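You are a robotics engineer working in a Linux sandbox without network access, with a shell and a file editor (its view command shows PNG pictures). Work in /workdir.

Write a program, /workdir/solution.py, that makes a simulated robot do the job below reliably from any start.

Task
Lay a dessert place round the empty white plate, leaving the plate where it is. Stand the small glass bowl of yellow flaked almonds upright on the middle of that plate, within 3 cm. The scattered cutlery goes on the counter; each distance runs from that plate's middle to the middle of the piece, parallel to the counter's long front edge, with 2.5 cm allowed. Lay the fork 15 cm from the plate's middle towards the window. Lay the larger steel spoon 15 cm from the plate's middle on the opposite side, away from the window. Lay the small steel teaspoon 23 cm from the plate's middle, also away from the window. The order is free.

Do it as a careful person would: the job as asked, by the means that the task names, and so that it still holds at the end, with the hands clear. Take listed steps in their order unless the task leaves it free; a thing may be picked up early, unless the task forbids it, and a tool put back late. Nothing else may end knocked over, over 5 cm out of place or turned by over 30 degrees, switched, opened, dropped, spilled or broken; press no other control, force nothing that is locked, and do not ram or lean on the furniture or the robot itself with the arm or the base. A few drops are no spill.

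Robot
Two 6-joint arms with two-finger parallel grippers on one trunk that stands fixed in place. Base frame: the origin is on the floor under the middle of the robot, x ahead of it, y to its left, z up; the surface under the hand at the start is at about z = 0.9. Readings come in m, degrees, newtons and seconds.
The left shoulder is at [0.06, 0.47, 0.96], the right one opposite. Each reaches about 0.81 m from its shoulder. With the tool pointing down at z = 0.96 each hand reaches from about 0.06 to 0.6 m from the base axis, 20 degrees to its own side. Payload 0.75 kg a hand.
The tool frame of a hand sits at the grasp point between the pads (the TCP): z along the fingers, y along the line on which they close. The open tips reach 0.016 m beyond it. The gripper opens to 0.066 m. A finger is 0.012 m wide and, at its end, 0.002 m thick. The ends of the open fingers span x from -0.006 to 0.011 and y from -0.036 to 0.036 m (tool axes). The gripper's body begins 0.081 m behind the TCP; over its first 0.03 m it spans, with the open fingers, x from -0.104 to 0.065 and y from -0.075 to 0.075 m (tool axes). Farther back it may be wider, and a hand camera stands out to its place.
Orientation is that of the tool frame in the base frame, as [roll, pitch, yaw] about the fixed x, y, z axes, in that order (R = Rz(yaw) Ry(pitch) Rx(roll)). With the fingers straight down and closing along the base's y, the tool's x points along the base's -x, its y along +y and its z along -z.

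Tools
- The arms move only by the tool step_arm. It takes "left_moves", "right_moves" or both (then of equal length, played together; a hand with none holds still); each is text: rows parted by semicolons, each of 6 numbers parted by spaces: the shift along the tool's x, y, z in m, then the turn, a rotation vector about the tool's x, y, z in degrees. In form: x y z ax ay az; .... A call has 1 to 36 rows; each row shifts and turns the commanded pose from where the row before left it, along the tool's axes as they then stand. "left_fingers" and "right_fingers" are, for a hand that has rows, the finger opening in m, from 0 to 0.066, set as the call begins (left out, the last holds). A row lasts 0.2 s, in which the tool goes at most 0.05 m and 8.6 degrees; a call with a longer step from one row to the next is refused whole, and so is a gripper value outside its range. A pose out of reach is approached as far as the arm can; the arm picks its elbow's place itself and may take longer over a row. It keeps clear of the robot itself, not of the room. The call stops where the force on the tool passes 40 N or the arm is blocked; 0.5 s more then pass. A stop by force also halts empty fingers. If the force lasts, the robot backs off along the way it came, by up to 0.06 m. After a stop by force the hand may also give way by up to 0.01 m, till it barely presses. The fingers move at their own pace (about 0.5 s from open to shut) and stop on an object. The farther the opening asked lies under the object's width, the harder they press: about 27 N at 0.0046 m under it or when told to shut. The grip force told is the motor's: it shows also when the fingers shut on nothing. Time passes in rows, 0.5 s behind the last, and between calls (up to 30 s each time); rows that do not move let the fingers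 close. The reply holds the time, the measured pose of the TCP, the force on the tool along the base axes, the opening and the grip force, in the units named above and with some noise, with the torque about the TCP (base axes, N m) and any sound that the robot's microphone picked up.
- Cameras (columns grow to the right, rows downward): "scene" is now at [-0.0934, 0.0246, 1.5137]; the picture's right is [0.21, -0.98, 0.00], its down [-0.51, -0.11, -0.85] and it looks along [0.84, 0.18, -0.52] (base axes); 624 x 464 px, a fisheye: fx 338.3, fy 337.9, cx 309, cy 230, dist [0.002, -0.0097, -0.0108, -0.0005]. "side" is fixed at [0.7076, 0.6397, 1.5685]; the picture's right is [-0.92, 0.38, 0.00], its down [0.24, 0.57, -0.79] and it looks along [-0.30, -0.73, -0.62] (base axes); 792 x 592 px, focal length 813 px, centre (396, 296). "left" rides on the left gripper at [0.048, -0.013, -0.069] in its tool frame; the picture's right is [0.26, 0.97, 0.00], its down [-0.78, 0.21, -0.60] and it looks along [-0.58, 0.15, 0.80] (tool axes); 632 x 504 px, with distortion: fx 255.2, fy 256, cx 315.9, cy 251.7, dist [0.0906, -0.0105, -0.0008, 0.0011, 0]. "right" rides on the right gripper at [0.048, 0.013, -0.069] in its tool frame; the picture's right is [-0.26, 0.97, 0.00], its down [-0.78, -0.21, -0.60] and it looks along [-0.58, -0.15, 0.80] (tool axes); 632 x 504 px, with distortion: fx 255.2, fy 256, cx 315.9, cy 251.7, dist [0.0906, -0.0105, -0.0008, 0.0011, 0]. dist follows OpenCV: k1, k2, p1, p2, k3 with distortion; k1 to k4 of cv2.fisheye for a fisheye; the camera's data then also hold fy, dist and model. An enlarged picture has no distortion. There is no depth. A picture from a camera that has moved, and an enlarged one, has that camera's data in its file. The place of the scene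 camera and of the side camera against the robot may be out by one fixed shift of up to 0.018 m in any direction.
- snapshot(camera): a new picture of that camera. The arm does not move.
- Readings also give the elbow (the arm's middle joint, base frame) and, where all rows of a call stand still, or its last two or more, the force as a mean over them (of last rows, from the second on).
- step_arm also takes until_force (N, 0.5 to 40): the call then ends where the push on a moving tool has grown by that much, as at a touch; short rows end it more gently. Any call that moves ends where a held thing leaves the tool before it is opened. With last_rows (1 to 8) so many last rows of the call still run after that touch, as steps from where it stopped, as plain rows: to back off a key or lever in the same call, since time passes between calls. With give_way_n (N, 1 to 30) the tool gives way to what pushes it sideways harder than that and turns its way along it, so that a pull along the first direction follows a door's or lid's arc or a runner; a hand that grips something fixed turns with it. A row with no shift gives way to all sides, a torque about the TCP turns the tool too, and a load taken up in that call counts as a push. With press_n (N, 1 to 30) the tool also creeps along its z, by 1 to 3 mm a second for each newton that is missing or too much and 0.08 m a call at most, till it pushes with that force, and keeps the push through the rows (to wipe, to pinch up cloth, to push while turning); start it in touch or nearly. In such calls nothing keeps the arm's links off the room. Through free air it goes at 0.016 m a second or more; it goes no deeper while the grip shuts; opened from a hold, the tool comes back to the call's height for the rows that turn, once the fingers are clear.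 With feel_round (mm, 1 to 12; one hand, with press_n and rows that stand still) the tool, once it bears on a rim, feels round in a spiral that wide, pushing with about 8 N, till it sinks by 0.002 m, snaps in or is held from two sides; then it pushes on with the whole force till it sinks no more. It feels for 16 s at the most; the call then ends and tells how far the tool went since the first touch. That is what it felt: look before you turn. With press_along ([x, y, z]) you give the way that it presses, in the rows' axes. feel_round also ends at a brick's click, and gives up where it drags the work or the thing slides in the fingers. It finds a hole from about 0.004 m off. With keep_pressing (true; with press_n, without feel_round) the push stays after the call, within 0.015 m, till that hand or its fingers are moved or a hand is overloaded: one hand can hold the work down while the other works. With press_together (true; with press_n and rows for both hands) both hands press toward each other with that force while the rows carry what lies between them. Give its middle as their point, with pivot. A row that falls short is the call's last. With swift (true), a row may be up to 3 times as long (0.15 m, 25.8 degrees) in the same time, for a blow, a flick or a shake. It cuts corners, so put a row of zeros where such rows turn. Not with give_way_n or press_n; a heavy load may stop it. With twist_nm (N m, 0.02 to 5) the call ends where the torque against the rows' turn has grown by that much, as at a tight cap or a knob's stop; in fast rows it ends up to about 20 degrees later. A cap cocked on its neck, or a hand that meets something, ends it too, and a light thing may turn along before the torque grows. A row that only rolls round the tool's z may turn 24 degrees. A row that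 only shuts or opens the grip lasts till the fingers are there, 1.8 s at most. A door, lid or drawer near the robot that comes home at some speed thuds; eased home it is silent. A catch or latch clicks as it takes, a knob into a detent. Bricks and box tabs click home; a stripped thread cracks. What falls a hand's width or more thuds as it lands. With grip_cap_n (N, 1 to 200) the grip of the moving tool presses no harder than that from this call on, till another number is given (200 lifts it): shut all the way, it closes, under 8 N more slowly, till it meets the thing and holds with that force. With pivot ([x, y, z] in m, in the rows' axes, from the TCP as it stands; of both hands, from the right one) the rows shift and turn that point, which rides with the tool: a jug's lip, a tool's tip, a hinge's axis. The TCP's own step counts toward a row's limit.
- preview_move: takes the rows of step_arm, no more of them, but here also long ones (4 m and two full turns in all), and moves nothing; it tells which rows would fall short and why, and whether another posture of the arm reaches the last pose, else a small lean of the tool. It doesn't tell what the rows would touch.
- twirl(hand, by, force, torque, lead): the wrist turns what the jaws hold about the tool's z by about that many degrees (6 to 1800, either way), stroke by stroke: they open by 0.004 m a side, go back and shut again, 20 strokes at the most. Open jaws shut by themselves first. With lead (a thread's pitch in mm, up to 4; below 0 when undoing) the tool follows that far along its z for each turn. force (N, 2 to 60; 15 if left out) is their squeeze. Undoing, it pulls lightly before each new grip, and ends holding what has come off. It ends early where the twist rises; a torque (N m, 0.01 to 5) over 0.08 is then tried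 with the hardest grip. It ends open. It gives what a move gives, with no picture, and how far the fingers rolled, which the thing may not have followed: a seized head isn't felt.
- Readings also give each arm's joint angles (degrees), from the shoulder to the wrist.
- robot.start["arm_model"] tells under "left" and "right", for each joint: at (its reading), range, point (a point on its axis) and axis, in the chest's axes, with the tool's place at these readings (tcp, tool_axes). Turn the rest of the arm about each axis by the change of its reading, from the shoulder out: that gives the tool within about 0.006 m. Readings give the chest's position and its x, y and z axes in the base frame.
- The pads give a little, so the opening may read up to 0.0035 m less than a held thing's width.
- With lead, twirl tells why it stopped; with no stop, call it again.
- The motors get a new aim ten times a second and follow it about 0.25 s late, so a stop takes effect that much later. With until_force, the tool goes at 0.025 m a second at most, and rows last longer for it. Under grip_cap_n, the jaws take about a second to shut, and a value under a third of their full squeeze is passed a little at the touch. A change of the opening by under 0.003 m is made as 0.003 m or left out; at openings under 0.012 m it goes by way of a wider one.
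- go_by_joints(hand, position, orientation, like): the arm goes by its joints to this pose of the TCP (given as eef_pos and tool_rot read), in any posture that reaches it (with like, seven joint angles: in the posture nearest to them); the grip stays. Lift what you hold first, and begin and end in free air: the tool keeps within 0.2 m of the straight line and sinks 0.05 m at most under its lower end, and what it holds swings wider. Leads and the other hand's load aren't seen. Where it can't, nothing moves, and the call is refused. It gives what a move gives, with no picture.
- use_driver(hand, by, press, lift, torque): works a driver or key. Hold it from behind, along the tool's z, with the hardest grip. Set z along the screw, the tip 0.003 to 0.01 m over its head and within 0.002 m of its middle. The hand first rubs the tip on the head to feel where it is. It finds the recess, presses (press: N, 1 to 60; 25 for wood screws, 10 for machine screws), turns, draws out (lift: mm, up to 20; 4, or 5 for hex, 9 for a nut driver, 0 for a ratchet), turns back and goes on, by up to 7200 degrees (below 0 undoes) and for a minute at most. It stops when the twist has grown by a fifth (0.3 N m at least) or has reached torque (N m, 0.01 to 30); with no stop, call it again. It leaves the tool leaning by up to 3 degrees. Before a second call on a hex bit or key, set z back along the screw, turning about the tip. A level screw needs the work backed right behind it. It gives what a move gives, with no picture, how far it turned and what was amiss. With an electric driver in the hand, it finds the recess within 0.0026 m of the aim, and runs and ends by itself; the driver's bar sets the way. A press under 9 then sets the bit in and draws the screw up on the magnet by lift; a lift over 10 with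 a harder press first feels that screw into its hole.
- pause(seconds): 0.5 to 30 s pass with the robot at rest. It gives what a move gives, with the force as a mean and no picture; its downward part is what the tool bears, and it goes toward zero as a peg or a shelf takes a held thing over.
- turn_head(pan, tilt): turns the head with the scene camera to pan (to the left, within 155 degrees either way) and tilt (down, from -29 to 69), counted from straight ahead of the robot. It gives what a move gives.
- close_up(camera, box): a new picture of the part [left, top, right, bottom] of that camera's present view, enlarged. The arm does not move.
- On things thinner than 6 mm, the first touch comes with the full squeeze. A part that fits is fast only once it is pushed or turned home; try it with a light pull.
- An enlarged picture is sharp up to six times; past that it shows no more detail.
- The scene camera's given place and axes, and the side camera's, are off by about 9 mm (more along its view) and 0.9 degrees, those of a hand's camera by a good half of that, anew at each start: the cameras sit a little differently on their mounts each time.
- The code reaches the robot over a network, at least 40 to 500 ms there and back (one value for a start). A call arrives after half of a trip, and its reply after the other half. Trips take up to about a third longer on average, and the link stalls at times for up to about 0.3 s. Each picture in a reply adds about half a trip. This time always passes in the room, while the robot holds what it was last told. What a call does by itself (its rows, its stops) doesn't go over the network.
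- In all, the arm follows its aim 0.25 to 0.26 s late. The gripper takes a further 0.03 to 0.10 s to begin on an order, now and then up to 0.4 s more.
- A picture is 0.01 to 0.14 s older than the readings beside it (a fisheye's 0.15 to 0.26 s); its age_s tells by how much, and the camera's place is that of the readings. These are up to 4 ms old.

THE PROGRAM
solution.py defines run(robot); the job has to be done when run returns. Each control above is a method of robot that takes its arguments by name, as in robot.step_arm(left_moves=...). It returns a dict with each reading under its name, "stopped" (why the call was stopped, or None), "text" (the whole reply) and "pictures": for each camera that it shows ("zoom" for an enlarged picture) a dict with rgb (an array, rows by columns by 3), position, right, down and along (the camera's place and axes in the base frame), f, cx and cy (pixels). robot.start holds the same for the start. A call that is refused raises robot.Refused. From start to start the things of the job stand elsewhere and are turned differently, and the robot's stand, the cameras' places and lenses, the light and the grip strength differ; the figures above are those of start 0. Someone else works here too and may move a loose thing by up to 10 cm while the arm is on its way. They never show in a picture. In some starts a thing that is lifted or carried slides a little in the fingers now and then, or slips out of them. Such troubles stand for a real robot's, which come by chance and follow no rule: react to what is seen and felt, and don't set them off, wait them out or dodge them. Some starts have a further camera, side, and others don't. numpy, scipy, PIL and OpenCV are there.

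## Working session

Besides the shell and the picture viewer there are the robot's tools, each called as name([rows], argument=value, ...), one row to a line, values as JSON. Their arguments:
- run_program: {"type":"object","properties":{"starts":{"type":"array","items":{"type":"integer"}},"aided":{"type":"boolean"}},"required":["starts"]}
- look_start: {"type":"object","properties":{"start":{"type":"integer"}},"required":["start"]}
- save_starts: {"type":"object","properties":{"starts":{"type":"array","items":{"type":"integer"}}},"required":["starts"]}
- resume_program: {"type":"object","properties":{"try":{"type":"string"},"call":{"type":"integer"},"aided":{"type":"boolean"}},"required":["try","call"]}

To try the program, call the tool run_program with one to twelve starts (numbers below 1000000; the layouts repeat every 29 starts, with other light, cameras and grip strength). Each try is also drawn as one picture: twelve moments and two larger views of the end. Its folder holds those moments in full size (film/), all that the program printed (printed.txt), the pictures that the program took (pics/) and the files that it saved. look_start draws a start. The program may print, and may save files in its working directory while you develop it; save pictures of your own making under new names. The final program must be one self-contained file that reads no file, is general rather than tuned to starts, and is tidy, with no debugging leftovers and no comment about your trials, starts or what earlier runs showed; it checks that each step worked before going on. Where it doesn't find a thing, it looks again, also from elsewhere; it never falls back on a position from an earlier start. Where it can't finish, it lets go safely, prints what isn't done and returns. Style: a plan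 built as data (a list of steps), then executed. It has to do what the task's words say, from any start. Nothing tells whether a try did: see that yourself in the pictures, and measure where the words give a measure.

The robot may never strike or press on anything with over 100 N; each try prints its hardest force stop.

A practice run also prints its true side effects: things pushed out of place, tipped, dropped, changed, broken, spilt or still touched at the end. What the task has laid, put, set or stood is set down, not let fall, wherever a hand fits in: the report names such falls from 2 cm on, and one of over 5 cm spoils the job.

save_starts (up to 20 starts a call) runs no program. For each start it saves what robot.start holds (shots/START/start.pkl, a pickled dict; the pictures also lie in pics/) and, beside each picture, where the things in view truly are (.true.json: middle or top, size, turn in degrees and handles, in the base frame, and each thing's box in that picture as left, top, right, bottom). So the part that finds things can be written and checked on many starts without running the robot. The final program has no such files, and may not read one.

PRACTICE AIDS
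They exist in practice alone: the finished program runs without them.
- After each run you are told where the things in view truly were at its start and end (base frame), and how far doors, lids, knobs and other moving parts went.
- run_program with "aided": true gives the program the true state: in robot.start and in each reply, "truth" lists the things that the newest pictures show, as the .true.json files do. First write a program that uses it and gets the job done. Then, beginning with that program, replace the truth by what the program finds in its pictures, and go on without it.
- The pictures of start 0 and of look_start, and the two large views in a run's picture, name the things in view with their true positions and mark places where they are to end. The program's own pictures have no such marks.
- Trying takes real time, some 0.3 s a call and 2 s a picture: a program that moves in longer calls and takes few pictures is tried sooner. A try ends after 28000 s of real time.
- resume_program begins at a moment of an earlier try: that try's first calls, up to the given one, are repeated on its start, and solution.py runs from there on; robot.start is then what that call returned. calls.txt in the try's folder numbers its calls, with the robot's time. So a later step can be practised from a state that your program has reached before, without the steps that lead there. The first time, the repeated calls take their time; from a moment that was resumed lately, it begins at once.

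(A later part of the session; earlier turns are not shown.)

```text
0 bowl/r c0.7 tilt24/24 sl27/160 | bowl/l c0.3 tilt21/21 sl43/55 | fork/l c0.0 tilt0/0 sl234/64 | spoo/r c0.6 tilt25/26 sl159/46 | teas/r c0.3 tilt10/10 sl273/40 0.3s
1 fork/l c0.0 tilt0/0 sl205/61 | bowl/r c0.7 tilt24/24 sl27/70 | bowl/l c0.1 tilt16/16 sl70/43 | spoo/r c0.8 tilt25/26 sl259/35 | teas/r c0.3 tilt18/18 sl123/51 0.4s
2 fork/l c0.2 tilt10/10 sl184/39 | bowl/r c1.4 tilt39/39 sl34/131 | bowl/l c0.5 tilt24/24 sl51/37 | spoo/r c1.0 tilt31/32 sl276/39 | teas/r c0.5 tilt18/18 sl148/35 0.7s
3 bowl/r c2.0 tilt39/39 sl20/160 | bowl/l c0.1 tilt16/16 sl46/63 | fork/l c0.1 tilt0/0 sl237/103 | spoo/l c0.8 tilt10/12 sl48/35 | teas/r c3.0 tilt36/41 sl151/28 0.9s
4 bowl/r c0.4 tilt21/21 sl37/47 | bowl/l c0.1 tilt16/16 sl46/44 | fork/l c0.1 tilt0/0 sl165/39 | spoo/r c2.9 tilt36/38 sl221/27 | teas/r c1.1 tilt31/32 sl316/41 0.5s
5 bowl/r c2.3 tilt42/42 sl45/23 | fork/l c0.0 tilt0/0 sl168/105 | spoo/r c0.5 tilt18/19 sl113/38 | teas/r c0.2 tilt10/10 sl193/53 0.1s
6 bowl/r c1.8 tilt39/39 sl69/23 | fork/l c0.1 tilt10/10 sl256/53 | spoo/r c0.4 tilt25/25 sl224/44 | teas/r c0.2 tilt10/10 sl94/45 0.1s
7 bowl/r c1.2 tilt31/31 sl53/25 | fork/l c0.1 tilt10/10 sl63/66 | spoo/r c0.3 tilt18/18 sl187/47 | teas/r c0.1 tilt0/0 sl186/37 0.1s
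8 bowl/r c0.7 tilt24/24 sl28/70 | bowl/l c0.2 tilt16/16 sl49/39 | fork/l c0.1 tilt0/0 sl218/37 | spoo/r c0.9 tilt25/26 sl263/32 | teas/r c0.4 tilt18/18 sl101/46 0.4s
9 bowl/r c2.4 tilt42/42 sl70/22 | fork/l c0.1 tilt10/10 sl110/62 | spoo/r c0.6 tilt25/25 sl286/33 | teas/r c0.2 tilt10/10 sl182/36 0.1s
10 bowl/r c1.3 tilt39/39 sl49/40 | fork/l c0.0 tilt0/0 sl199/64 | spoo/r c0.3 tilt18/18 sl242/46 | teas/r c0.1 tilt0/0 sl74/42 0.1s
11 bowl/r c0.8 tilt31/31 sl43/56 | fork/l c0.2 tilt10/10 sl244/41 | spoo/r c0.0 tilt0/0 sl89/58 | teas/r c0.1 tilt0/0 sl256/92 0.1s
12 bowl/r c1.2 tilt31/31 sl24/142 | bowl/l c0.0 tilt16/16 sl47/66 | fork/l c0.0 tilt0/0 sl218/116 | spoo/l c0.8 tilt10/12 sl43/37 | teas/r c2.0 tilt36/38 sl212/32 1.5s
13 bowl/r c1.6 tilt39/39 sl60/27 | fork/l c0.0 tilt0/0 sl182/93 | spoo/r c0.4 tilt18/18 sl210/35 | teas/r c0.1 tilt0/0 sl188/37 0.1s
14 bowl/r c2.5 tilt42/42 sl70/19 | fork/l c0.0 tilt0/0 sl150/66 | spoo/r c0.7 tilt25/26 sl200/49 | teas/r c0.1 tilt10/10 sl190/42 0.1s
15 bowl/r c0.7 tilt24/24 sl27/180 | bowl/l c2.3 tilt42/42 sl23/131 | fork/l c0.0 tilt0/0 sl189/67 | spoo/r c1.1 tilt31/32 sl224/32 | teas/r c0.5 tilt18/18 sl241/37 0.3s
16 bowl/r c2.3 tilt42/42 sl45/24 | fork/l c0.1 tilt0/0 sl235/81 | spoo/r c0.5 tilt18/19 sl145/37 | teas/r c0.2 tilt10/10 sl279/50 0.1s
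17 bowl/r c2.4 tilt42/42 sl70/21 | bowl/l c0.4 tilt24/24 sl259/39 | fork/l c0.1 tilt10/10 sl87/42 | spoo/r c0.9 tilt31/32 sl306/40 | teas/r c0.4 tilt18/18 sl298/36 0.2s
18 bowl/r c1.4 tilt39/39 sl69/34 | fork/l c0.1 tilt0/0 sl217/39 | spoo/r c0.3 tilt18/18 sl278/37 | teas/r c0.1 tilt10/10 sl172/59 0.1s
19 bowl/r c1.6 tilt39/39 sl60/28 | bowl/l c0.3 tilt21/21 sl178/40 | fork/l c0.1 tilt10/10 sl114/56 | spoo/r c0.8 tilt25/26 sl316/36 | teas/r c0.3 tilt18/18 sl182/48 0.2s
20 bowl/r c0.5 tilt24/24 sl44/37 | fork/l c0.7 tilt25/26 sl284/37 | spoo/r c0.1 tilt10/10 sl232/42 | teas/r c0.1 tilt0/0 sl105/39 0.1s
21 bowl/r c1.5 tilt39/39 sl42/33 | fork/l c0.0 tilt0/0 sl186/46 | spoo/r c0.4 tilt18/18 sl234/37 | teas/r c0.2 tilt10/10 sl168/60 0.1s
22 bowl/r c0.8 tilt31/31 sl43/48 | fork/l c0.3 tilt18/18 sl196/51 | spoo/r c0.0 tilt0/0 sl216/47 | teas/r c0.1 tilt0/0 sl160/79 0.1s
23 bowl/r c2.1 tilt42/42 sl64/28 | fork/l c0.0 tilt0/0 sl220/63 | spoo/r c0.5 tilt18/19 sl243/39 | teas/r c0.2 tilt10/10 sl294/49 0.1s
24 bowl/r c0.4 tilt24/24 sl43/43 | fork/l c0.7 tilt25/26 sl208/47 | spoo/r c0.1 tilt10/10 sl244/56 | teas/r c0.0 tilt0/0 sl279/54 0.1s
25 bowl/r c2.3 tilt42/42 sl72/23 | bowl/l c0.3 tilt21/21 sl141/42 | fork/l c0.1 tilt10/10 sl218/56 | spoo/r c0.9 tilt31/32 sl274/41 | teas/r c0.4 tilt18/18 sl206/39 0.1s
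26 bowl/r c0.3 tilt20/20 sl39/42 | fork/l c0.6 tilt25/25 sl153/33 | spoo/r c0.1 tilt0/0 sl224/46 | teas/r c0.1 tilt0/0 sl136/73 0.1s
27 bowl/r c1.5 tilt39/39 sl42/33 | fork/l c0.0 tilt0/0 sl212/54 | spoo/r c0.4 tilt18/18 sl267/38 | teas/r c0.2 tilt10/10 sl77/62 0.1s
28 bowl/r c0.4 tilt21/21 sl37/61 | bowl/l c0.1 tilt16/16 sl54/41 | fork/l c0.0 tilt0/0 sl204/53 | spoo/r c1.0 tilt31/32 sl195/35 | teas/r c0.5 tilt18/18 sl289/37 0.2s
```

```bash
cd /workdir; ls -la . dev runs; wc dev/main.py
```

```text
.:
total 52
drwxr-xr-x  7 agent agent  4096 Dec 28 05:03 .
drwxr-xr-x 22 root  root   4096 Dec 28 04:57 ..
drwxr-xr-x  2 agent agent  4096 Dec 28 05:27 dev
drwxr-xr-x  2 agent agent  4096 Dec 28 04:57 pics
drwxr-xr-x 18 agent agent  4096 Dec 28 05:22 runs
drwxr-xr-x 31 agent agent  4096 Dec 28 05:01 shots
-rw-r--r--  1 agent agent 19466 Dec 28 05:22 solution.py
drwxr-xr-x  3 agent agent  4096 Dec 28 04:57 start0

dev:
total 194296
drwxr-xr-x 2 agent agent      4096 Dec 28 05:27 .
drwxr-xr-x 7 agent agent      4096 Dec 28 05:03 ..
-rw-r--r-- 1 agent agent     16731 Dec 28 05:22 base.py
-rw-r--r-- 1 agent agent      1523 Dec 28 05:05 core0.py
-rw-r--r-- 1 agent agent       478 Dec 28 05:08 data.py
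-rw-r--r-- 1 agent agent      8526 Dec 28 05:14 det.py
-rw-r--r-- 1 agent agent       932 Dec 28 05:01 lay.py
-rw-r--r-- 1 agent agent   3800804 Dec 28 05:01 m_sc0.png
-rw-r--r-- 1 agent agent   3875189 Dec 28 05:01 m_sc12.png
-rw-r--r-- 1 agent agent   1679533 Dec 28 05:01 m_sc24.png
-rw-r--r-- 1 agent agent   4489394 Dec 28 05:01 m_si0.png
-rw-r--r-- 1 agent agent   4287848 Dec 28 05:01 m_si12.png
-rw-r--r-- 1 agent agent   1889859 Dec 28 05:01 m_si24.png
-rw-r--r-- 1 agent agent     45958 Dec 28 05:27 main.py
-rw-r--r-- 1 agent agent       252 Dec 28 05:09 prep.py
-rw-r--r-- 1 agent agent       161 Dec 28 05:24 runview.py
-rw-r--r-- 1 agent agent 177294017 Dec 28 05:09 surveys.pkl
-rw-r--r-- 1 agent agent      1051 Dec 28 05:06 t1.py
-rw-r--r-- 1 agent agent       831 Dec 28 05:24 t10.py
-rw-r--r-- 1 agent agent      1127 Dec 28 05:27 t11.py
-rw-r--r-- 1 agent agent       366 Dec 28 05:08 t2.py
-rw-r--r-- 1 agent agent       964 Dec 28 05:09 t3.py
-rw-r--r-- 1 agent agent      1225 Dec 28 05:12 t4.py
-rw-r--r-- 1 agent agent       702 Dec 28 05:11 t5.py
-rw-r--r-- 1 agent agent      1364 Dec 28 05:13 t6.py
-rw-r--r-- 1 agent agent      1544 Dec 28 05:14 t7.py
-rw-r--r-- 1 agent agent      1137 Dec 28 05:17 t8.py
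-rw-r--r-- 1 agent agent       868 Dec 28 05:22 t9.py
-rw-r--r-- 1 agent agent   1461547 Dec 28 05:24 v.png
-rw-r--r-- 1 agent agent      6700 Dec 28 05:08 vis.py

runs:
total 72
drwxr-xr-x 18 agent agent 4096 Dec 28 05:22 .
drwxr-xr-x  7 agent agent 4096 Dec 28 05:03 ..
drwxr-xr-x  4 agent agent 4096 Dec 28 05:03 003_start6
drwxr-xr-x  4 agent agent 4096 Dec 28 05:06 004_start1
drwxr-xr-x  4 agent agent 4096 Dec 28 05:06 004_start3
drwxr-xr-x  4 agent agent 4096 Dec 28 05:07 005_start0
drwxr-xr-x  4 agent agent 4096 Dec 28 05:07 005_start10
drwxr-xr-x  4 agent agent 4096 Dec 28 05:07 005_start12
drwxr-xr-x  4 agent agent 4096 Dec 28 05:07 005_start14
drwxr-xr-x  4 agent agent 4096 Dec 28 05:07 005_start19
drwxr-xr-x  4 agent agent 4096 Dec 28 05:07 005_start2
drwxr-xr-x  4 agent agent 4096 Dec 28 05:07 005_start20
drwxr-xr-x  4 agent agent 4096 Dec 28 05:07 005_start22
drwxr-xr-x  4 agent agent 4096 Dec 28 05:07 005_start4
drwxr-xr-x  4 agent agent 4096 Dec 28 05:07 005_start5
drwxr-xr-x  4 agent agent 4096 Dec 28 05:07 005_start6
drwxr-xr-x  4 agent agent 4096 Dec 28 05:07 005_start8
drwxr-xr-x  4 agent agent 4096 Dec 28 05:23 006_start1
  986  5568 45958 dev/main.py
```

```bash
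cd /workdir; sed -n 1,520p dev/main.py
```

```text
"""Lay a dessert place round the white plate.

The head camera surveys the counter in enlarged pictures, and the things are found by their outlines.
A plan, a list of transfers, is built from that and carried out, with a new survey after each transfer.
The joint readings are too rough for thin cutlery, so each hand finds its true pose by matching the
counter's speckle in its own camera against the survey, and finds the last millimetres by touch.

Poses are 4 x 4 matrices in the base frame; lengths are in metres and angles in radians.
"""
import itertools
import math
from dataclasses import dataclass, replace

import cv2
import numpy as np
from scipy import ndimage, optimize
from scipy.spatial.transform import Rotation

# ---------------------------------------------------------------- the job and its things

COUNTER_Z = 0.9
PLATE_RADIUS, PLATE_RIM, PLATE_WELL = 0.1, 0.019, 0.009
BOWL_RADIUS, BOWL_RIM, BOWL_FLARE = 0.0548, 0.052, math.radians(16)
ALMONDS_RADIUS, ALMONDS_LEVEL = 0.03, 0.02

# Distance from the plate's middle along the front edge. The window is at the counter's left end (+).
SETTING = {"bowl": 0.0, "fork": 0.15, "spoon": -0.15, "teaspoon": -0.23}
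ALLOWED = {"bowl": 0.03, "fork": 0.025, "spoon": 0.025, "teaspoon": 0.025}
MOST_SETBACKS = 10

# Cutlery outlines: (distance from the handle's end, half width, height over the counter) in mm.
FORK_PROFILE = [(0, 2, 1.5), (5, 6, 1.5), (29, 6.2, 3.8), (54, 5.3, 7), (79, 4, 10), (103, 2.7, 12), (111, 3, 11.8),
                (119, 6, 11), (128, 10, 9.3), (138, 12, 6.4), (148, 12.2, 3.8), (156, 11.5, 3), (163, 11.2, 4.3),
                (173, 11, 9), (195, 10.3, 21.5)]
SPOON_PROFILE = [(0, 2, 1.5), (5, 6, 1.5), (29, 6.4, 2.7), (54, 5.8, 6.4), (79, 4.5, 11), (104, 3.2, 15.5),
                 (119, 2.8, 17), (126, 3.5, 16.3), (129, 9, 16), (135, 14.5, 15.5), (144, 18.3, 15), (155, 19.5, 15),
                 (166, 18.2, 15), (177, 14, 15.3), (185, 8, 15.5), (189, 1, 15.6)]


class Setback(Exception):
    """A step did not go as planned; the counter has to be looked at again."""


class Piece:
    """The outline of a piece of cutlery about its middle, with x pointing from handle to head."""

    def __init__(self, profile, neck, scale=1.0, tines_from=None):
        profile = np.array(profile) * scale / 1000
        self.length = profile[-1, 0]
        self.neck = neck * scale / 1000 - self.length / 2
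        self.along, self.half_width, self.height = profile[:, 0] - self.length / 2, profile[:, 1], profile[:, 2]
        edges = [np.column_stack([self.along, side * self.half_width, self.height]) for side in (1, -1)]
        if tines_from:
            tines = edges[0][profile[:, 0] >= tines_from / 1000]
            edges += [tines * [1, share, 1] for share in (-0.3, 0.3)]
        lines = [resample(edge, 0.002) for edge in edges]
        self.starts = np.vstack([line[:-1] for line in lines])
        self.ends = np.vstack([line[1:] for line in lines])
        x, y, _ = (self.starts + self.ends).T / 2
        cuts = [(self.neck - self.length / 2) / 2, self.neck, (self.neck + self.length / 2) / 2]
        self.parts = np.eye(8, dtype=np.float32)[2 * np.digitize(x, cuts) + (y > 0)]

    def height_at(self, along):
        return np.interp(along, self.along, self.height)


def resample(line, step):
    run = np.concatenate([[0], np.cumsum(np.linalg.norm(np.diff(line, axis=0), axis=1))])
    at = np.linspace(0, run[-1], round(run[-1] / step) + 1)
    return np.column_stack([np.interp(at, run, column) for column in line.T])


PIECES = {"fork": Piece(FORK_PROFILE, neck=111, tines_from=148),
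          "spoon": Piece(SPOON_PROFILE, neck=126),
          "teaspoon": Piece(SPOON_PROFILE, neck=126, scale=0.74)}
THINGS = ("plate", *SETTING)

# ---------------------------------------------------------------- geometry

UP = np.array([0.0, 0.0, 1.0])


def frame(position=(0, 0, 0), rotation=np.eye(3)):
    pose = np.eye(4)
    pose[:3, :3], pose[:3, 3] = rotation, position
    return pose


def turn(axis, angle):
    return frame(rotation=Rotation.from_euler(axis, angle).as_matrix())


def lying(xy, yaw=0.0, z=COUNTER_Z):
    return frame((xy[0], xy[1], z)) @ turn("z", yaw)


def shifted(pose, shift):
    return frame(shift) @ pose


def placed(pose, points):
    return points @ pose[:3, :3].T + pose[:3, 3]


def yaw_of(pose):
    return math.atan2(pose[1, 0], pose[0, 0])


def apart(a, b):
    return float(np.linalg.norm(a[:2, 3] - b[:2, 3]))


def wrapped(angle):
    return (angle + math.pi) % (2 * math.pi) - math.pi


def spread(reach, step):
    return np.linspace(-reach, reach, 2 * round(reach / step) + 1)


def unit(vectors):
    return vectors / np.maximum(np.linalg.norm(vectors, axis=-1, keepdims=True), 1e-9)


def from_rotvec(vector):
    return Rotation.from_rotvec(vector).as_matrix()


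def to_rotvec(matrix):
    return Rotation.from_matrix(matrix).as_rotvec()


FINGERS_DOWN = turn("y", math.pi)

# ---------------------------------------------------------------- pictures


@dataclass
class View:
    """A picture with its camera; the rows of `axes` are the picture's right, down and along."""
    rgb: np.ndarray
    position: np.ndarray
    axes: np.ndarray
    focal: np.ndarray
    centre: np.ndarray
    dist: tuple = ()

    @classmethod
    def of(cls, picture):
        axes = Rotation.from_matrix([picture[key] for key in ("right", "down", "along")]).as_matrix()
        return cls(picture["rgb"], np.array(picture["position"], float), axes,
                   np.array([picture["f"], picture.get("fy", picture["f"])]),
                   np.array([picture["cx"], picture["cy"]]) - 0.5, tuple(picture.get("dist", ())))

    def moved(self, change):
        """The same picture from a camera shifted by change[:3] and turned by change[3:]."""
        return replace(self, position=self.position + change[:3], axes=self.axes @ from_rotvec(change[3:]).T)

    def pixels(self, points):
        local = (points - self.position) @ self.axes.T
        uv = np.clip(local[..., :2] / np.maximum(local[..., 2:], 1e-4), -2, 2)
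        if self.dist:
            k1, k2, p1, p2, _ = self.dist
            u, v = np.moveaxis(uv, -1, 0)
            r2 = np.minimum(u * u + v * v, 4)
            gain = 1 + k1 * r2 + k2 * r2 * r2
            uv = np.stack([u * gain + 2 * p1 * u * v + p2 * (r2 + 2 * u * u),
                           v * gain + 2 * p2 * u * v + p1 * (r2 + 2 * v * v)], -1)
        return uv * self.focal + self.centre

    def on_counter(self, pixels):
        """The points of the counter at these pixels of an undistorted picture."""
        rays = (pixels - self.centre) / self.focal @ self.axes[:2] + self.axes[2]
        return self.position + rays * (COUNTER_Z - self.position[2]) / rays[..., 2:]

    def colours(self, points):
        return cv2.remap(self.rgb, self.pixels(points).astype(np.float32), None, cv2.INTER_LINEAR)


def stitch(tiles):
    """Blend enlarged pictures from one camera pose into a single view."""
    focal = np.mean([tile.focal for tile in tiles], axis=0)
    corners = np.array([(corner - tile.centre) / tile.focal
                        for tile in tiles for corner in (0, np.array(tile.rgb.shape[1::-1]))])
    centre = -corners.min(0) * focal
    width, height = np.ceil(np.ptp(corners, axis=0) * focal).astype(int)
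    total, weight = np.zeros((height, width, 3), np.float32), np.zeros((height, width, 1), np.float32)
    for tile in tiles:
        scale = focal / tile.focal
        warp = np.column_stack([np.diag(scale), centre - tile.centre * scale])
        inside = np.pad(np.ones(np.subtract(tile.rgb.shape[:2], 4), np.uint8), 2)
        ramp = cv2.warpAffine(cv2.distanceTransform(inside, cv2.DIST_L1, 3), warp, (width, height))[..., None]
        total += ramp * cv2.warpAffine(tile.rgb, warp, (width, height), flags=cv2.INTER_CUBIC)
        weight += ramp
    rgb = (total / np.maximum(weight, 1e-6)).round().astype(np.uint8)
    return replace(tiles[0], rgb=rgb, focal=focal, centre=centre)


def blur(image, sigma):
    return cv2.GaussianBlur(image, (0, 0), sigma)


def shrink(image, factor):
    return cv2.resize(image, None, fx=1 / factor, fy=1 / factor, interpolation=cv2.INTER_AREA)


def wide_blur(image, sigma):
    return cv2.resize(blur(shrink(image, 8), sigma / 8), image.shape[1::-1])


def correlate(image, kernel):
    return cv2.filter2D(image, -1, kernel, borderType=cv2.BORDER_CONSTANT)


def peaks(scores, spacing, least, most):
    found = np.argwhere((scores == ndimage.maximum_filter(scores, spacing)) & (scores > least))
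    return sorted(map(tuple, found), key=lambda cell: -scores[cell])[:most]


class Chart:
    """A view laid flat on the level z, over a box (low corner, high corner); rows run along x."""

    def __init__(self, view, box, cell, z=COUNTER_Z):
        self.view, self.low, self.cell, self.z = view, np.array(box[0], float), cell, z
        counts = np.round((box[1] - self.low) / cell).astype(int)
        self.points = self.place(np.stack(np.indices(counts), -1))
        self.rgb = view.colours(self.points)
        self.seen = cv2.erode(self.rgb.any(2).astype(np.uint8), np.ones((9, 9))) > 0
        self.shade = np.log(self.rgb.mean(2, dtype=np.float32) + 12)

    def place(self, cells):
        xy = self.low + np.asarray(cells) * self.cell
        return np.concatenate([xy, np.full(xy.shape[:-1] + (1,), self.z)], -1)

    def cells(self, points):
        """Where points of any height show in the chart."""
        eye = self.view.position
        flat = eye[:2] + (points[..., :2] - eye[:2]) * (eye[2] - self.z) / (eye[2] - points[..., 2:])
        return (flat - self.low) / self.cell

    def speckle(self):
        band = blur(self.shade, 0.001 / self.cell) - blur(self.shade, 0.004 / self.cell)
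        return self.seen * band / np.sqrt(blur(band * band, 0.006 / self.cell) + 0.02 ** 2)


def box_round(point, reach):
    return point[:2] - reach, point[:2] + reach


# ---------------------------------------------------------------- where the cameras truly are

HAND_DOUBT = np.array([0.008] * 3 + [0.07] * 3)
HEAD_DOUBT = np.array([0.012] * 3 + [0.015] * 3)
FEWEST_MATCHES = 15


def match_speckle(view, survey, doubt):
    """Pixels of a hand's view and the points of the surveyed counter that they show, or None."""
    cell, half = 0.001, 16
    span, reach = float(np.clip(2.2 * (view.position[2] - COUNTER_Z), 0.15, 0.32)), round(doubt / cell)
    chart = Chart(view, box_round(view.position, span), cell)
    mine = chart.speckle()
    known = Chart(survey, box_round(view.position, span + reach * cell), cell).speckle()
    here, there = [], []
    for i, j in itertools.product(range(half, len(mine) - half, round(span / cell / 15)), repeat=2):
        patch = mine[i - half:i + half + 1, j - half:j + half + 1]
        if not patch.all() or patch.std() < 0.5:
            continue
        window = known[i - half:i + half + 2 * reach + 1, j - half:j + half + 2 * reach + 1]
        fit = cv2.matchTemplate(window, patch, cv2.TM_CCORR) / patch.size / patch.std()
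        a, b = np.unravel_index(fit.argmax(), fit.shape)
        if fit[a, b] > 0.4 and 0 < a < fit.shape[0] - 1 and 0 < b < fit.shape[1] - 1:
            here.append((i, j))
            there.append((i + a - reach + summit(*fit[a - 1:a + 2, b]), j + b - reach + summit(*fit[a, b - 1:b + 2])))
    if len(here) < 8:
        return None
    here, there = np.array(here, float), np.array(there, float)
    agreeing = cv2.findHomography(here, there, cv2.RANSAC, 1.5, maxIters=4000)[1].ravel() > 0
    if agreeing.sum() < 8:
        return None
    return view.pixels(chart.place(here[agreeing])), chart.place(there[agreeing])


def summit(before, top, after):
    """The offset of a parabola's top from the middle one of three samples."""
    return 0.5 * (after - before) / max(2 * top - before - after, 1e-9)


def locate(view, survey, guess=np.zeros(6)):
    """The change that brings a hand's camera to its true pose, and the matches that show it, or None."""
    change = guess
    for doubt in (0.05, 0.012, 0.005):
        match = match_speckle(view.moved(change), survey, doubt)
        if match is None:
            return None
        pixels, points = match
        change = optimize.least_squares(
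            lambda c: np.append(view.moved(c).pixels(points) - pixels, c / HAND_DOUBT),
            change, loss="soft_l1", x_scale=HAND_DOUBT).x
    misfit = np.linalg.norm(view.moved(change).pixels(points) - pixels, axis=1)
    if len(pixels) < FEWEST_MATCHES or np.median(misfit) > 1.5:
        return None
    return change, pixels, points


def head_error(survey, hand_views):
    """The change of the head camera's pose that makes the counter look the same from the hands."""
    fixes = [(view, *fix) for view in hand_views if (fix := locate(view, survey))]

    def misfit(changes):
        head, *hands = changes.reshape(-1, 6)
        parts = [head / HEAD_DOUBT]
        for change, (view, _, pixels, points) in zip(hands, fixes):
            points = survey.moved(head).on_counter(survey.pixels(points))
            parts += [change / HAND_DOUBT, (view.moved(change).pixels(points) - pixels).ravel()]
        return np.concatenate(parts)

    first = np.concatenate([np.zeros(6), *(fix[1] for fix in fixes)])
    return optimize.least_squares(misfit, first, x_scale="jac").x[:6]


# ---------------------------------------------------------------- finding the things

PIECE_FIT, PLATE_FIT, BOWL_FIT = 0.38, 0.5, 0.3


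@dataclass
class Sighting:
    score: float
    pose: np.ndarray


def best_of(sightings):
    return max(sightings, key=lambda sighting: sighting.score, default=None)


class Edges(Chart):
    """A chart of the sharp edges: `field` holds (cos, sin) of twice their direction, weighted up to 1."""

    def __init__(self, view, box, z=COUNTER_Z):
        super().__init__(view, box, 0.0005, z)
        fine = blur(self.shade, 0.4)
        fine -= 0.8 * blur(fine, 1.2)
        dx, dy = cv2.Sobel(fine, -1, 0, 1), cv2.Sobel(fine, -1, 1, 0)
        energy = blur(dx * dx + dy * dy, 1.0)
        usual = np.exp(wide_blur(np.log(energy + 1e-4), 24))
        field = blur(np.dstack([dy * dy - dx * dx, -2 * dx * dy]), 1.0) * (self.seen / (energy + usual))[..., None]
        self.field = (field - wide_blur(field, 48)) * self.seen[..., None]

    def agreement(self, starts, ends, shifts):
        """How well an edge runs along each short line (columns) under each shift (rows)."""
        a, b = self.cells(starts), self.cells(ends)
        at = np.float32((a + b) / 2) + np.float32(self.cells(starts[0] + shifts) - a[0])[:, None]
        field = cv2.remap(self.field, np.ascontiguousarray(at[..., ::-1]), None, cv2.INTER_LINEAR)
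        double = np.float32(2 * np.arctan2(*(b - a).T[::-1]))
        return field[..., 0] * np.cos(double) + field[..., 1] * np.sin(double)

    def front_edge(self):
        """A pose on the counter's front edge with y along it: the innermost of the long straight lines."""
        line = np.outer(spread(0.42, 0.004), [0, 1, 0])
        depths, yaws = np.arange(0.16, 0.45, 0.001), spread(0.2, 0.002)
        fits = []
        for yaw in yaws:
            pose = lying((0, 0), yaw)
            points = placed(pose, line)
            fits.append(self.agreement(points[:-1], points[1:], np.outer(depths, pose[:3, 0])).mean(1))
        best = np.argmax((np.maximum(fits, 0) ** 3).sum(1))
        if fits[best].max() < 0.25:
            return None
        return lying((0, 0), yaws[best]) @ frame((depths[fits[best] > 0.3 * fits[best].max()].max(), 0, 0))

    def bars(self, allowed):
        """Poses of narrow straight strips of edges, which may be handles."""
        cell = 4 * self.cell
        field = shrink(self.field * allowed[..., None], 4)
        x, y = np.meshgrid(spread(0.044, cell), spread(0.044, cell), indexing="ij")
        yaws, fits = np.radians(np.arange(0, 180, 3)), []
        for yaw in yaws:
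            along, across = x * math.cos(yaw) + y * math.sin(yaw), y * math.cos(yaw) - x * math.sin(yaw)
            strip = (np.abs(along) < 0.045) * np.clip((0.006 - np.abs(across)) / cell, 0, 1)
            fits.append(correlate(field @ np.float32([math.cos(2 * yaw), math.sin(2 * yaw)]), strip / strip.sum()))
        best_yaw = yaws[np.argmax(fits, 0)]
        return [lying(self.place(4 * np.array(at) + 1.5), best_yaw[at]) for at in peaks(np.max(fits, 0), 15, 0.1, 50)]

    def fit_piece(self, piece, pose, slide, side, swing, step):
        """The best fit of a piece's outline near a pose. Each part of it that is in view has to agree."""
        shifts = np.array([(x, y, 0) for x in spread(slide, 1.5 * step) for y in spread(side, step)]) @ pose[:3, :3].T
        at = np.float32(self.cells(placed(pose, piece.starts)))[None, :, ::-1]
        in_view = piece.parts * cv2.remap(np.uint8(self.seen), at.copy(), None, cv2.INTER_NEAREST).T
        in_view = in_view[:, in_view.sum(0) > 0.4 * piece.parts.sum(0)]
        if in_view.shape[1] < 6:
            return Sighting(0, pose)
        fits = []
        for angle in spread(swing, step / (0.4 * piece.length)):
            turned = pose @ turn("z", angle)
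            each = self.agreement(placed(turned, piece.starts), placed(turned, piece.ends), shifts)
            scores = np.exp(np.log(np.maximum(each @ in_view / in_view.sum(0), 0) + 0.03).mean(1))
            fits.append(Sighting(scores.max(), shifted(turned, shifts[scores.argmax()])))
        return best_of(fits)

    def settle_piece(self, piece, pose):
        pose = self.fit_piece(piece, pose, 0.006, 0.003, 0.05, 0.001).pose
        return self.fit_piece(piece, pose, 0.0015, 0.001, 0.015, 0.0004)

    def piece_on_bar(self, piece, bar):
        """The best fit of a piece whose arched handle shows as this bar, either way round."""
        eye, fits = self.view.position, []
        marks = np.array([-0.4 * piece.length, piece.neck - 0.1 * piece.length])
        nearer = 1 - piece.height_at(marks) / (eye[2] - COUNTER_Z)
        for way in (1, -1):
            shown = bar[:3, 3] + np.outer(marks - marks.mean(), way * bar[:3, 0])
            near, far = eye + (shown - eye) * nearer[:, None]
            pose = lying((near + far) / 2, math.atan2(*(far - near)[1::-1])) @ frame((-marks.mean(), 0, 0))
            fits.append(self.fit_piece(piece, pose, 0.045, 0.006, 0.11, 0.002))
        return self.settle_piece(piece, best_of(fits).pose)

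    def rings(self, radius, least):
        """Circles of about this radius on the chart's level, as (score, middle)."""
        cell, field, fits = 2 * self.cell, shrink(self.field, 2), []
        x, y = np.meshgrid(*[spread(round(1.1 * radius, 3), cell)] * 2, indexing="ij")
        double = 2 * np.arctan2(y, x)
        for size in radius * np.linspace(0.97, 1.03, 7):
            ring = np.clip(1.2 - np.abs(np.hypot(x, y) - size) / cell, 0, 1)
            fits.append(-(correlate(field[..., 0], ring * np.cos(double))
                          + correlate(field[..., 1], ring * np.sin(double))) / ring.sum())
        best = np.max(fits, 0)
        return [(best[at], self.place(2 * np.array(at) + 0.5)) for at in peaks(best, 21, least, 12)]


def disc_colours(view, middle, inner, outer):
    """Hue (0 to 180), saturation and value (0 to 255) of a flat ring."""
    radius, angle = np.meshgrid(np.linspace(inner, outer, 12), np.radians(np.arange(0, 360, 4)))
    points = middle + np.dstack([radius * np.cos(angle), radius * np.sin(angle), 0 * radius])
    return np.moveaxis(cv2.cvtColor(view.colours(points), cv2.COLOR_RGB2HSV), -1, 0)


def almond_share(view, foot):
    hue, saturation, value = disc_colours(view, foot + ALMONDS_LEVEL * UP, 0, ALMONDS_RADIUS)
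    return np.mean((hue > 14) & (hue < 38) & (saturation > 70) & (value > 50))


def find_plate(view, box):
    """A round rim of the plate's size with plain white inside it."""
    found = []
    for score, middle in Edges(view, box, COUNTER_Z + PLATE_RIM).rings(PLATE_RADIUS, PLATE_FIT):
        _, saturation, value = disc_colours(view, middle, 0.065, 0.092)
        white = np.mean((saturation < 70) & (value > 0.75 * np.percentile(value, 80)))
        if white > 0.65:
            found.append(Sighting(score * white, lying(middle)))
    return best_of(found)


def find_bowl(view, box, foot_z):
    """A round rim of the bowl's size with yellow under it, for a bowl that stands on the level foot_z."""
    found = []
    for score, middle in Edges(view, box, foot_z + BOWL_RIM).rings(BOWL_RADIUS, BOWL_FIT):
        pose = lying(middle, z=foot_z)
        if almond_share(view, pose[:3, 3]) > 0.5:
            found.append(Sighting(score, pose))
    return best_of(found)


def find_cutlery(edges, front, names, taken):
    """The best fits of the named pieces that do not share an outline with each other or with `taken`."""
    bars = edges.bars((edges.points - front[:3, 3]) @ front[:3, 0] > 0.002)
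    fits = [(name, edges.piece_on_bar(PIECES[name], bar)) for name in names for bar in bars]
    found = dict(taken)
    for name, fit in sorted(fits, key=lambda entry: -entry[1].score):
        if name not in found and fit.score > PIECE_FIT and not any(
                same_outline(fit.pose, pose) for other, pose in found.items() if other in PIECES):
            found[name] = fit.pose
    return found


def same_outline(a, b):
    along, across, _ = np.abs((np.linalg.inv(a) @ b)[:3, 3])
    return along < 0.1 and across < 0.015 and abs(a[:3, 0] @ b[:3, 0]) > 0.95


def find_things(view, box, front, known):
    """`known` (poses by name) together with the things that this view adds to it."""
    found = dict(known)
    if "plate" not in found and (plate := find_plate(view, box)):
        found["plate"] = plate.pose
    if "bowl" not in found:
        bowl = find_bowl(view, box, COUNTER_Z)
        if "plate" in found and (not bowl or apart(bowl.pose, found["plate"]) < PLATE_RADIUS):
            bowl = find_bowl(view, box_round(found["plate"][:3, 3], 0.16), COUNTER_Z + PLATE_WELL)
        if bowl:
            found["bowl"] = bowl.pose
    missing = [name for name in PIECES if name not in found]
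    return find_cutlery(Edges(view, box), front, missing, found) if missing else found


def find_near(view, name, pose):
    """The pose of a thing if the view shows it within a few centimetres of `pose`, or None."""
    box = box_round(pose[:3, 3], 0.14)
    if name == "bowl":
        bowl = find_bowl(view, box, pose[2, 3])
        return lying(bowl.pose[:2, 3], yaw_of(pose), pose[2, 3]) if bowl and apart(bowl.pose, pose) < 0.03 else None
    edges = Edges(view, box)
    fit = edges.settle_piece(PIECES[name], edges.fit_piece(PIECES[name], pose, 0.021, 0.016, 0.2, 0.0015).pose)
    return fit.pose if fit.score > 0.3 else None


# ---------------------------------------------------------------- the arms

TIP_REACH = 0.016
OPEN = 0.066
STRETCH_PLANNED, STRETCH_MOST = 0.018, 0.004     # how far the wrist stays short of a straight arm
PARKED = {"left": frame((0.28, 0.44, 1.16)) @ turn("z", math.radians(-35)) @ FINGERS_DOWN,
          "right": frame((0.28, -0.47, 1.16)) @ turn("z", math.radians(25)) @ FINGERS_DOWN}


class Arm:
    """One arm: its reach, its commanded pose (`aim`) and the error of its readings as last seen."""

    def __init__(self, robot, side):
        self.robot, self.side, self.reading = robot, side, robot.start
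        model = robot.start["arm_model"][side]
```

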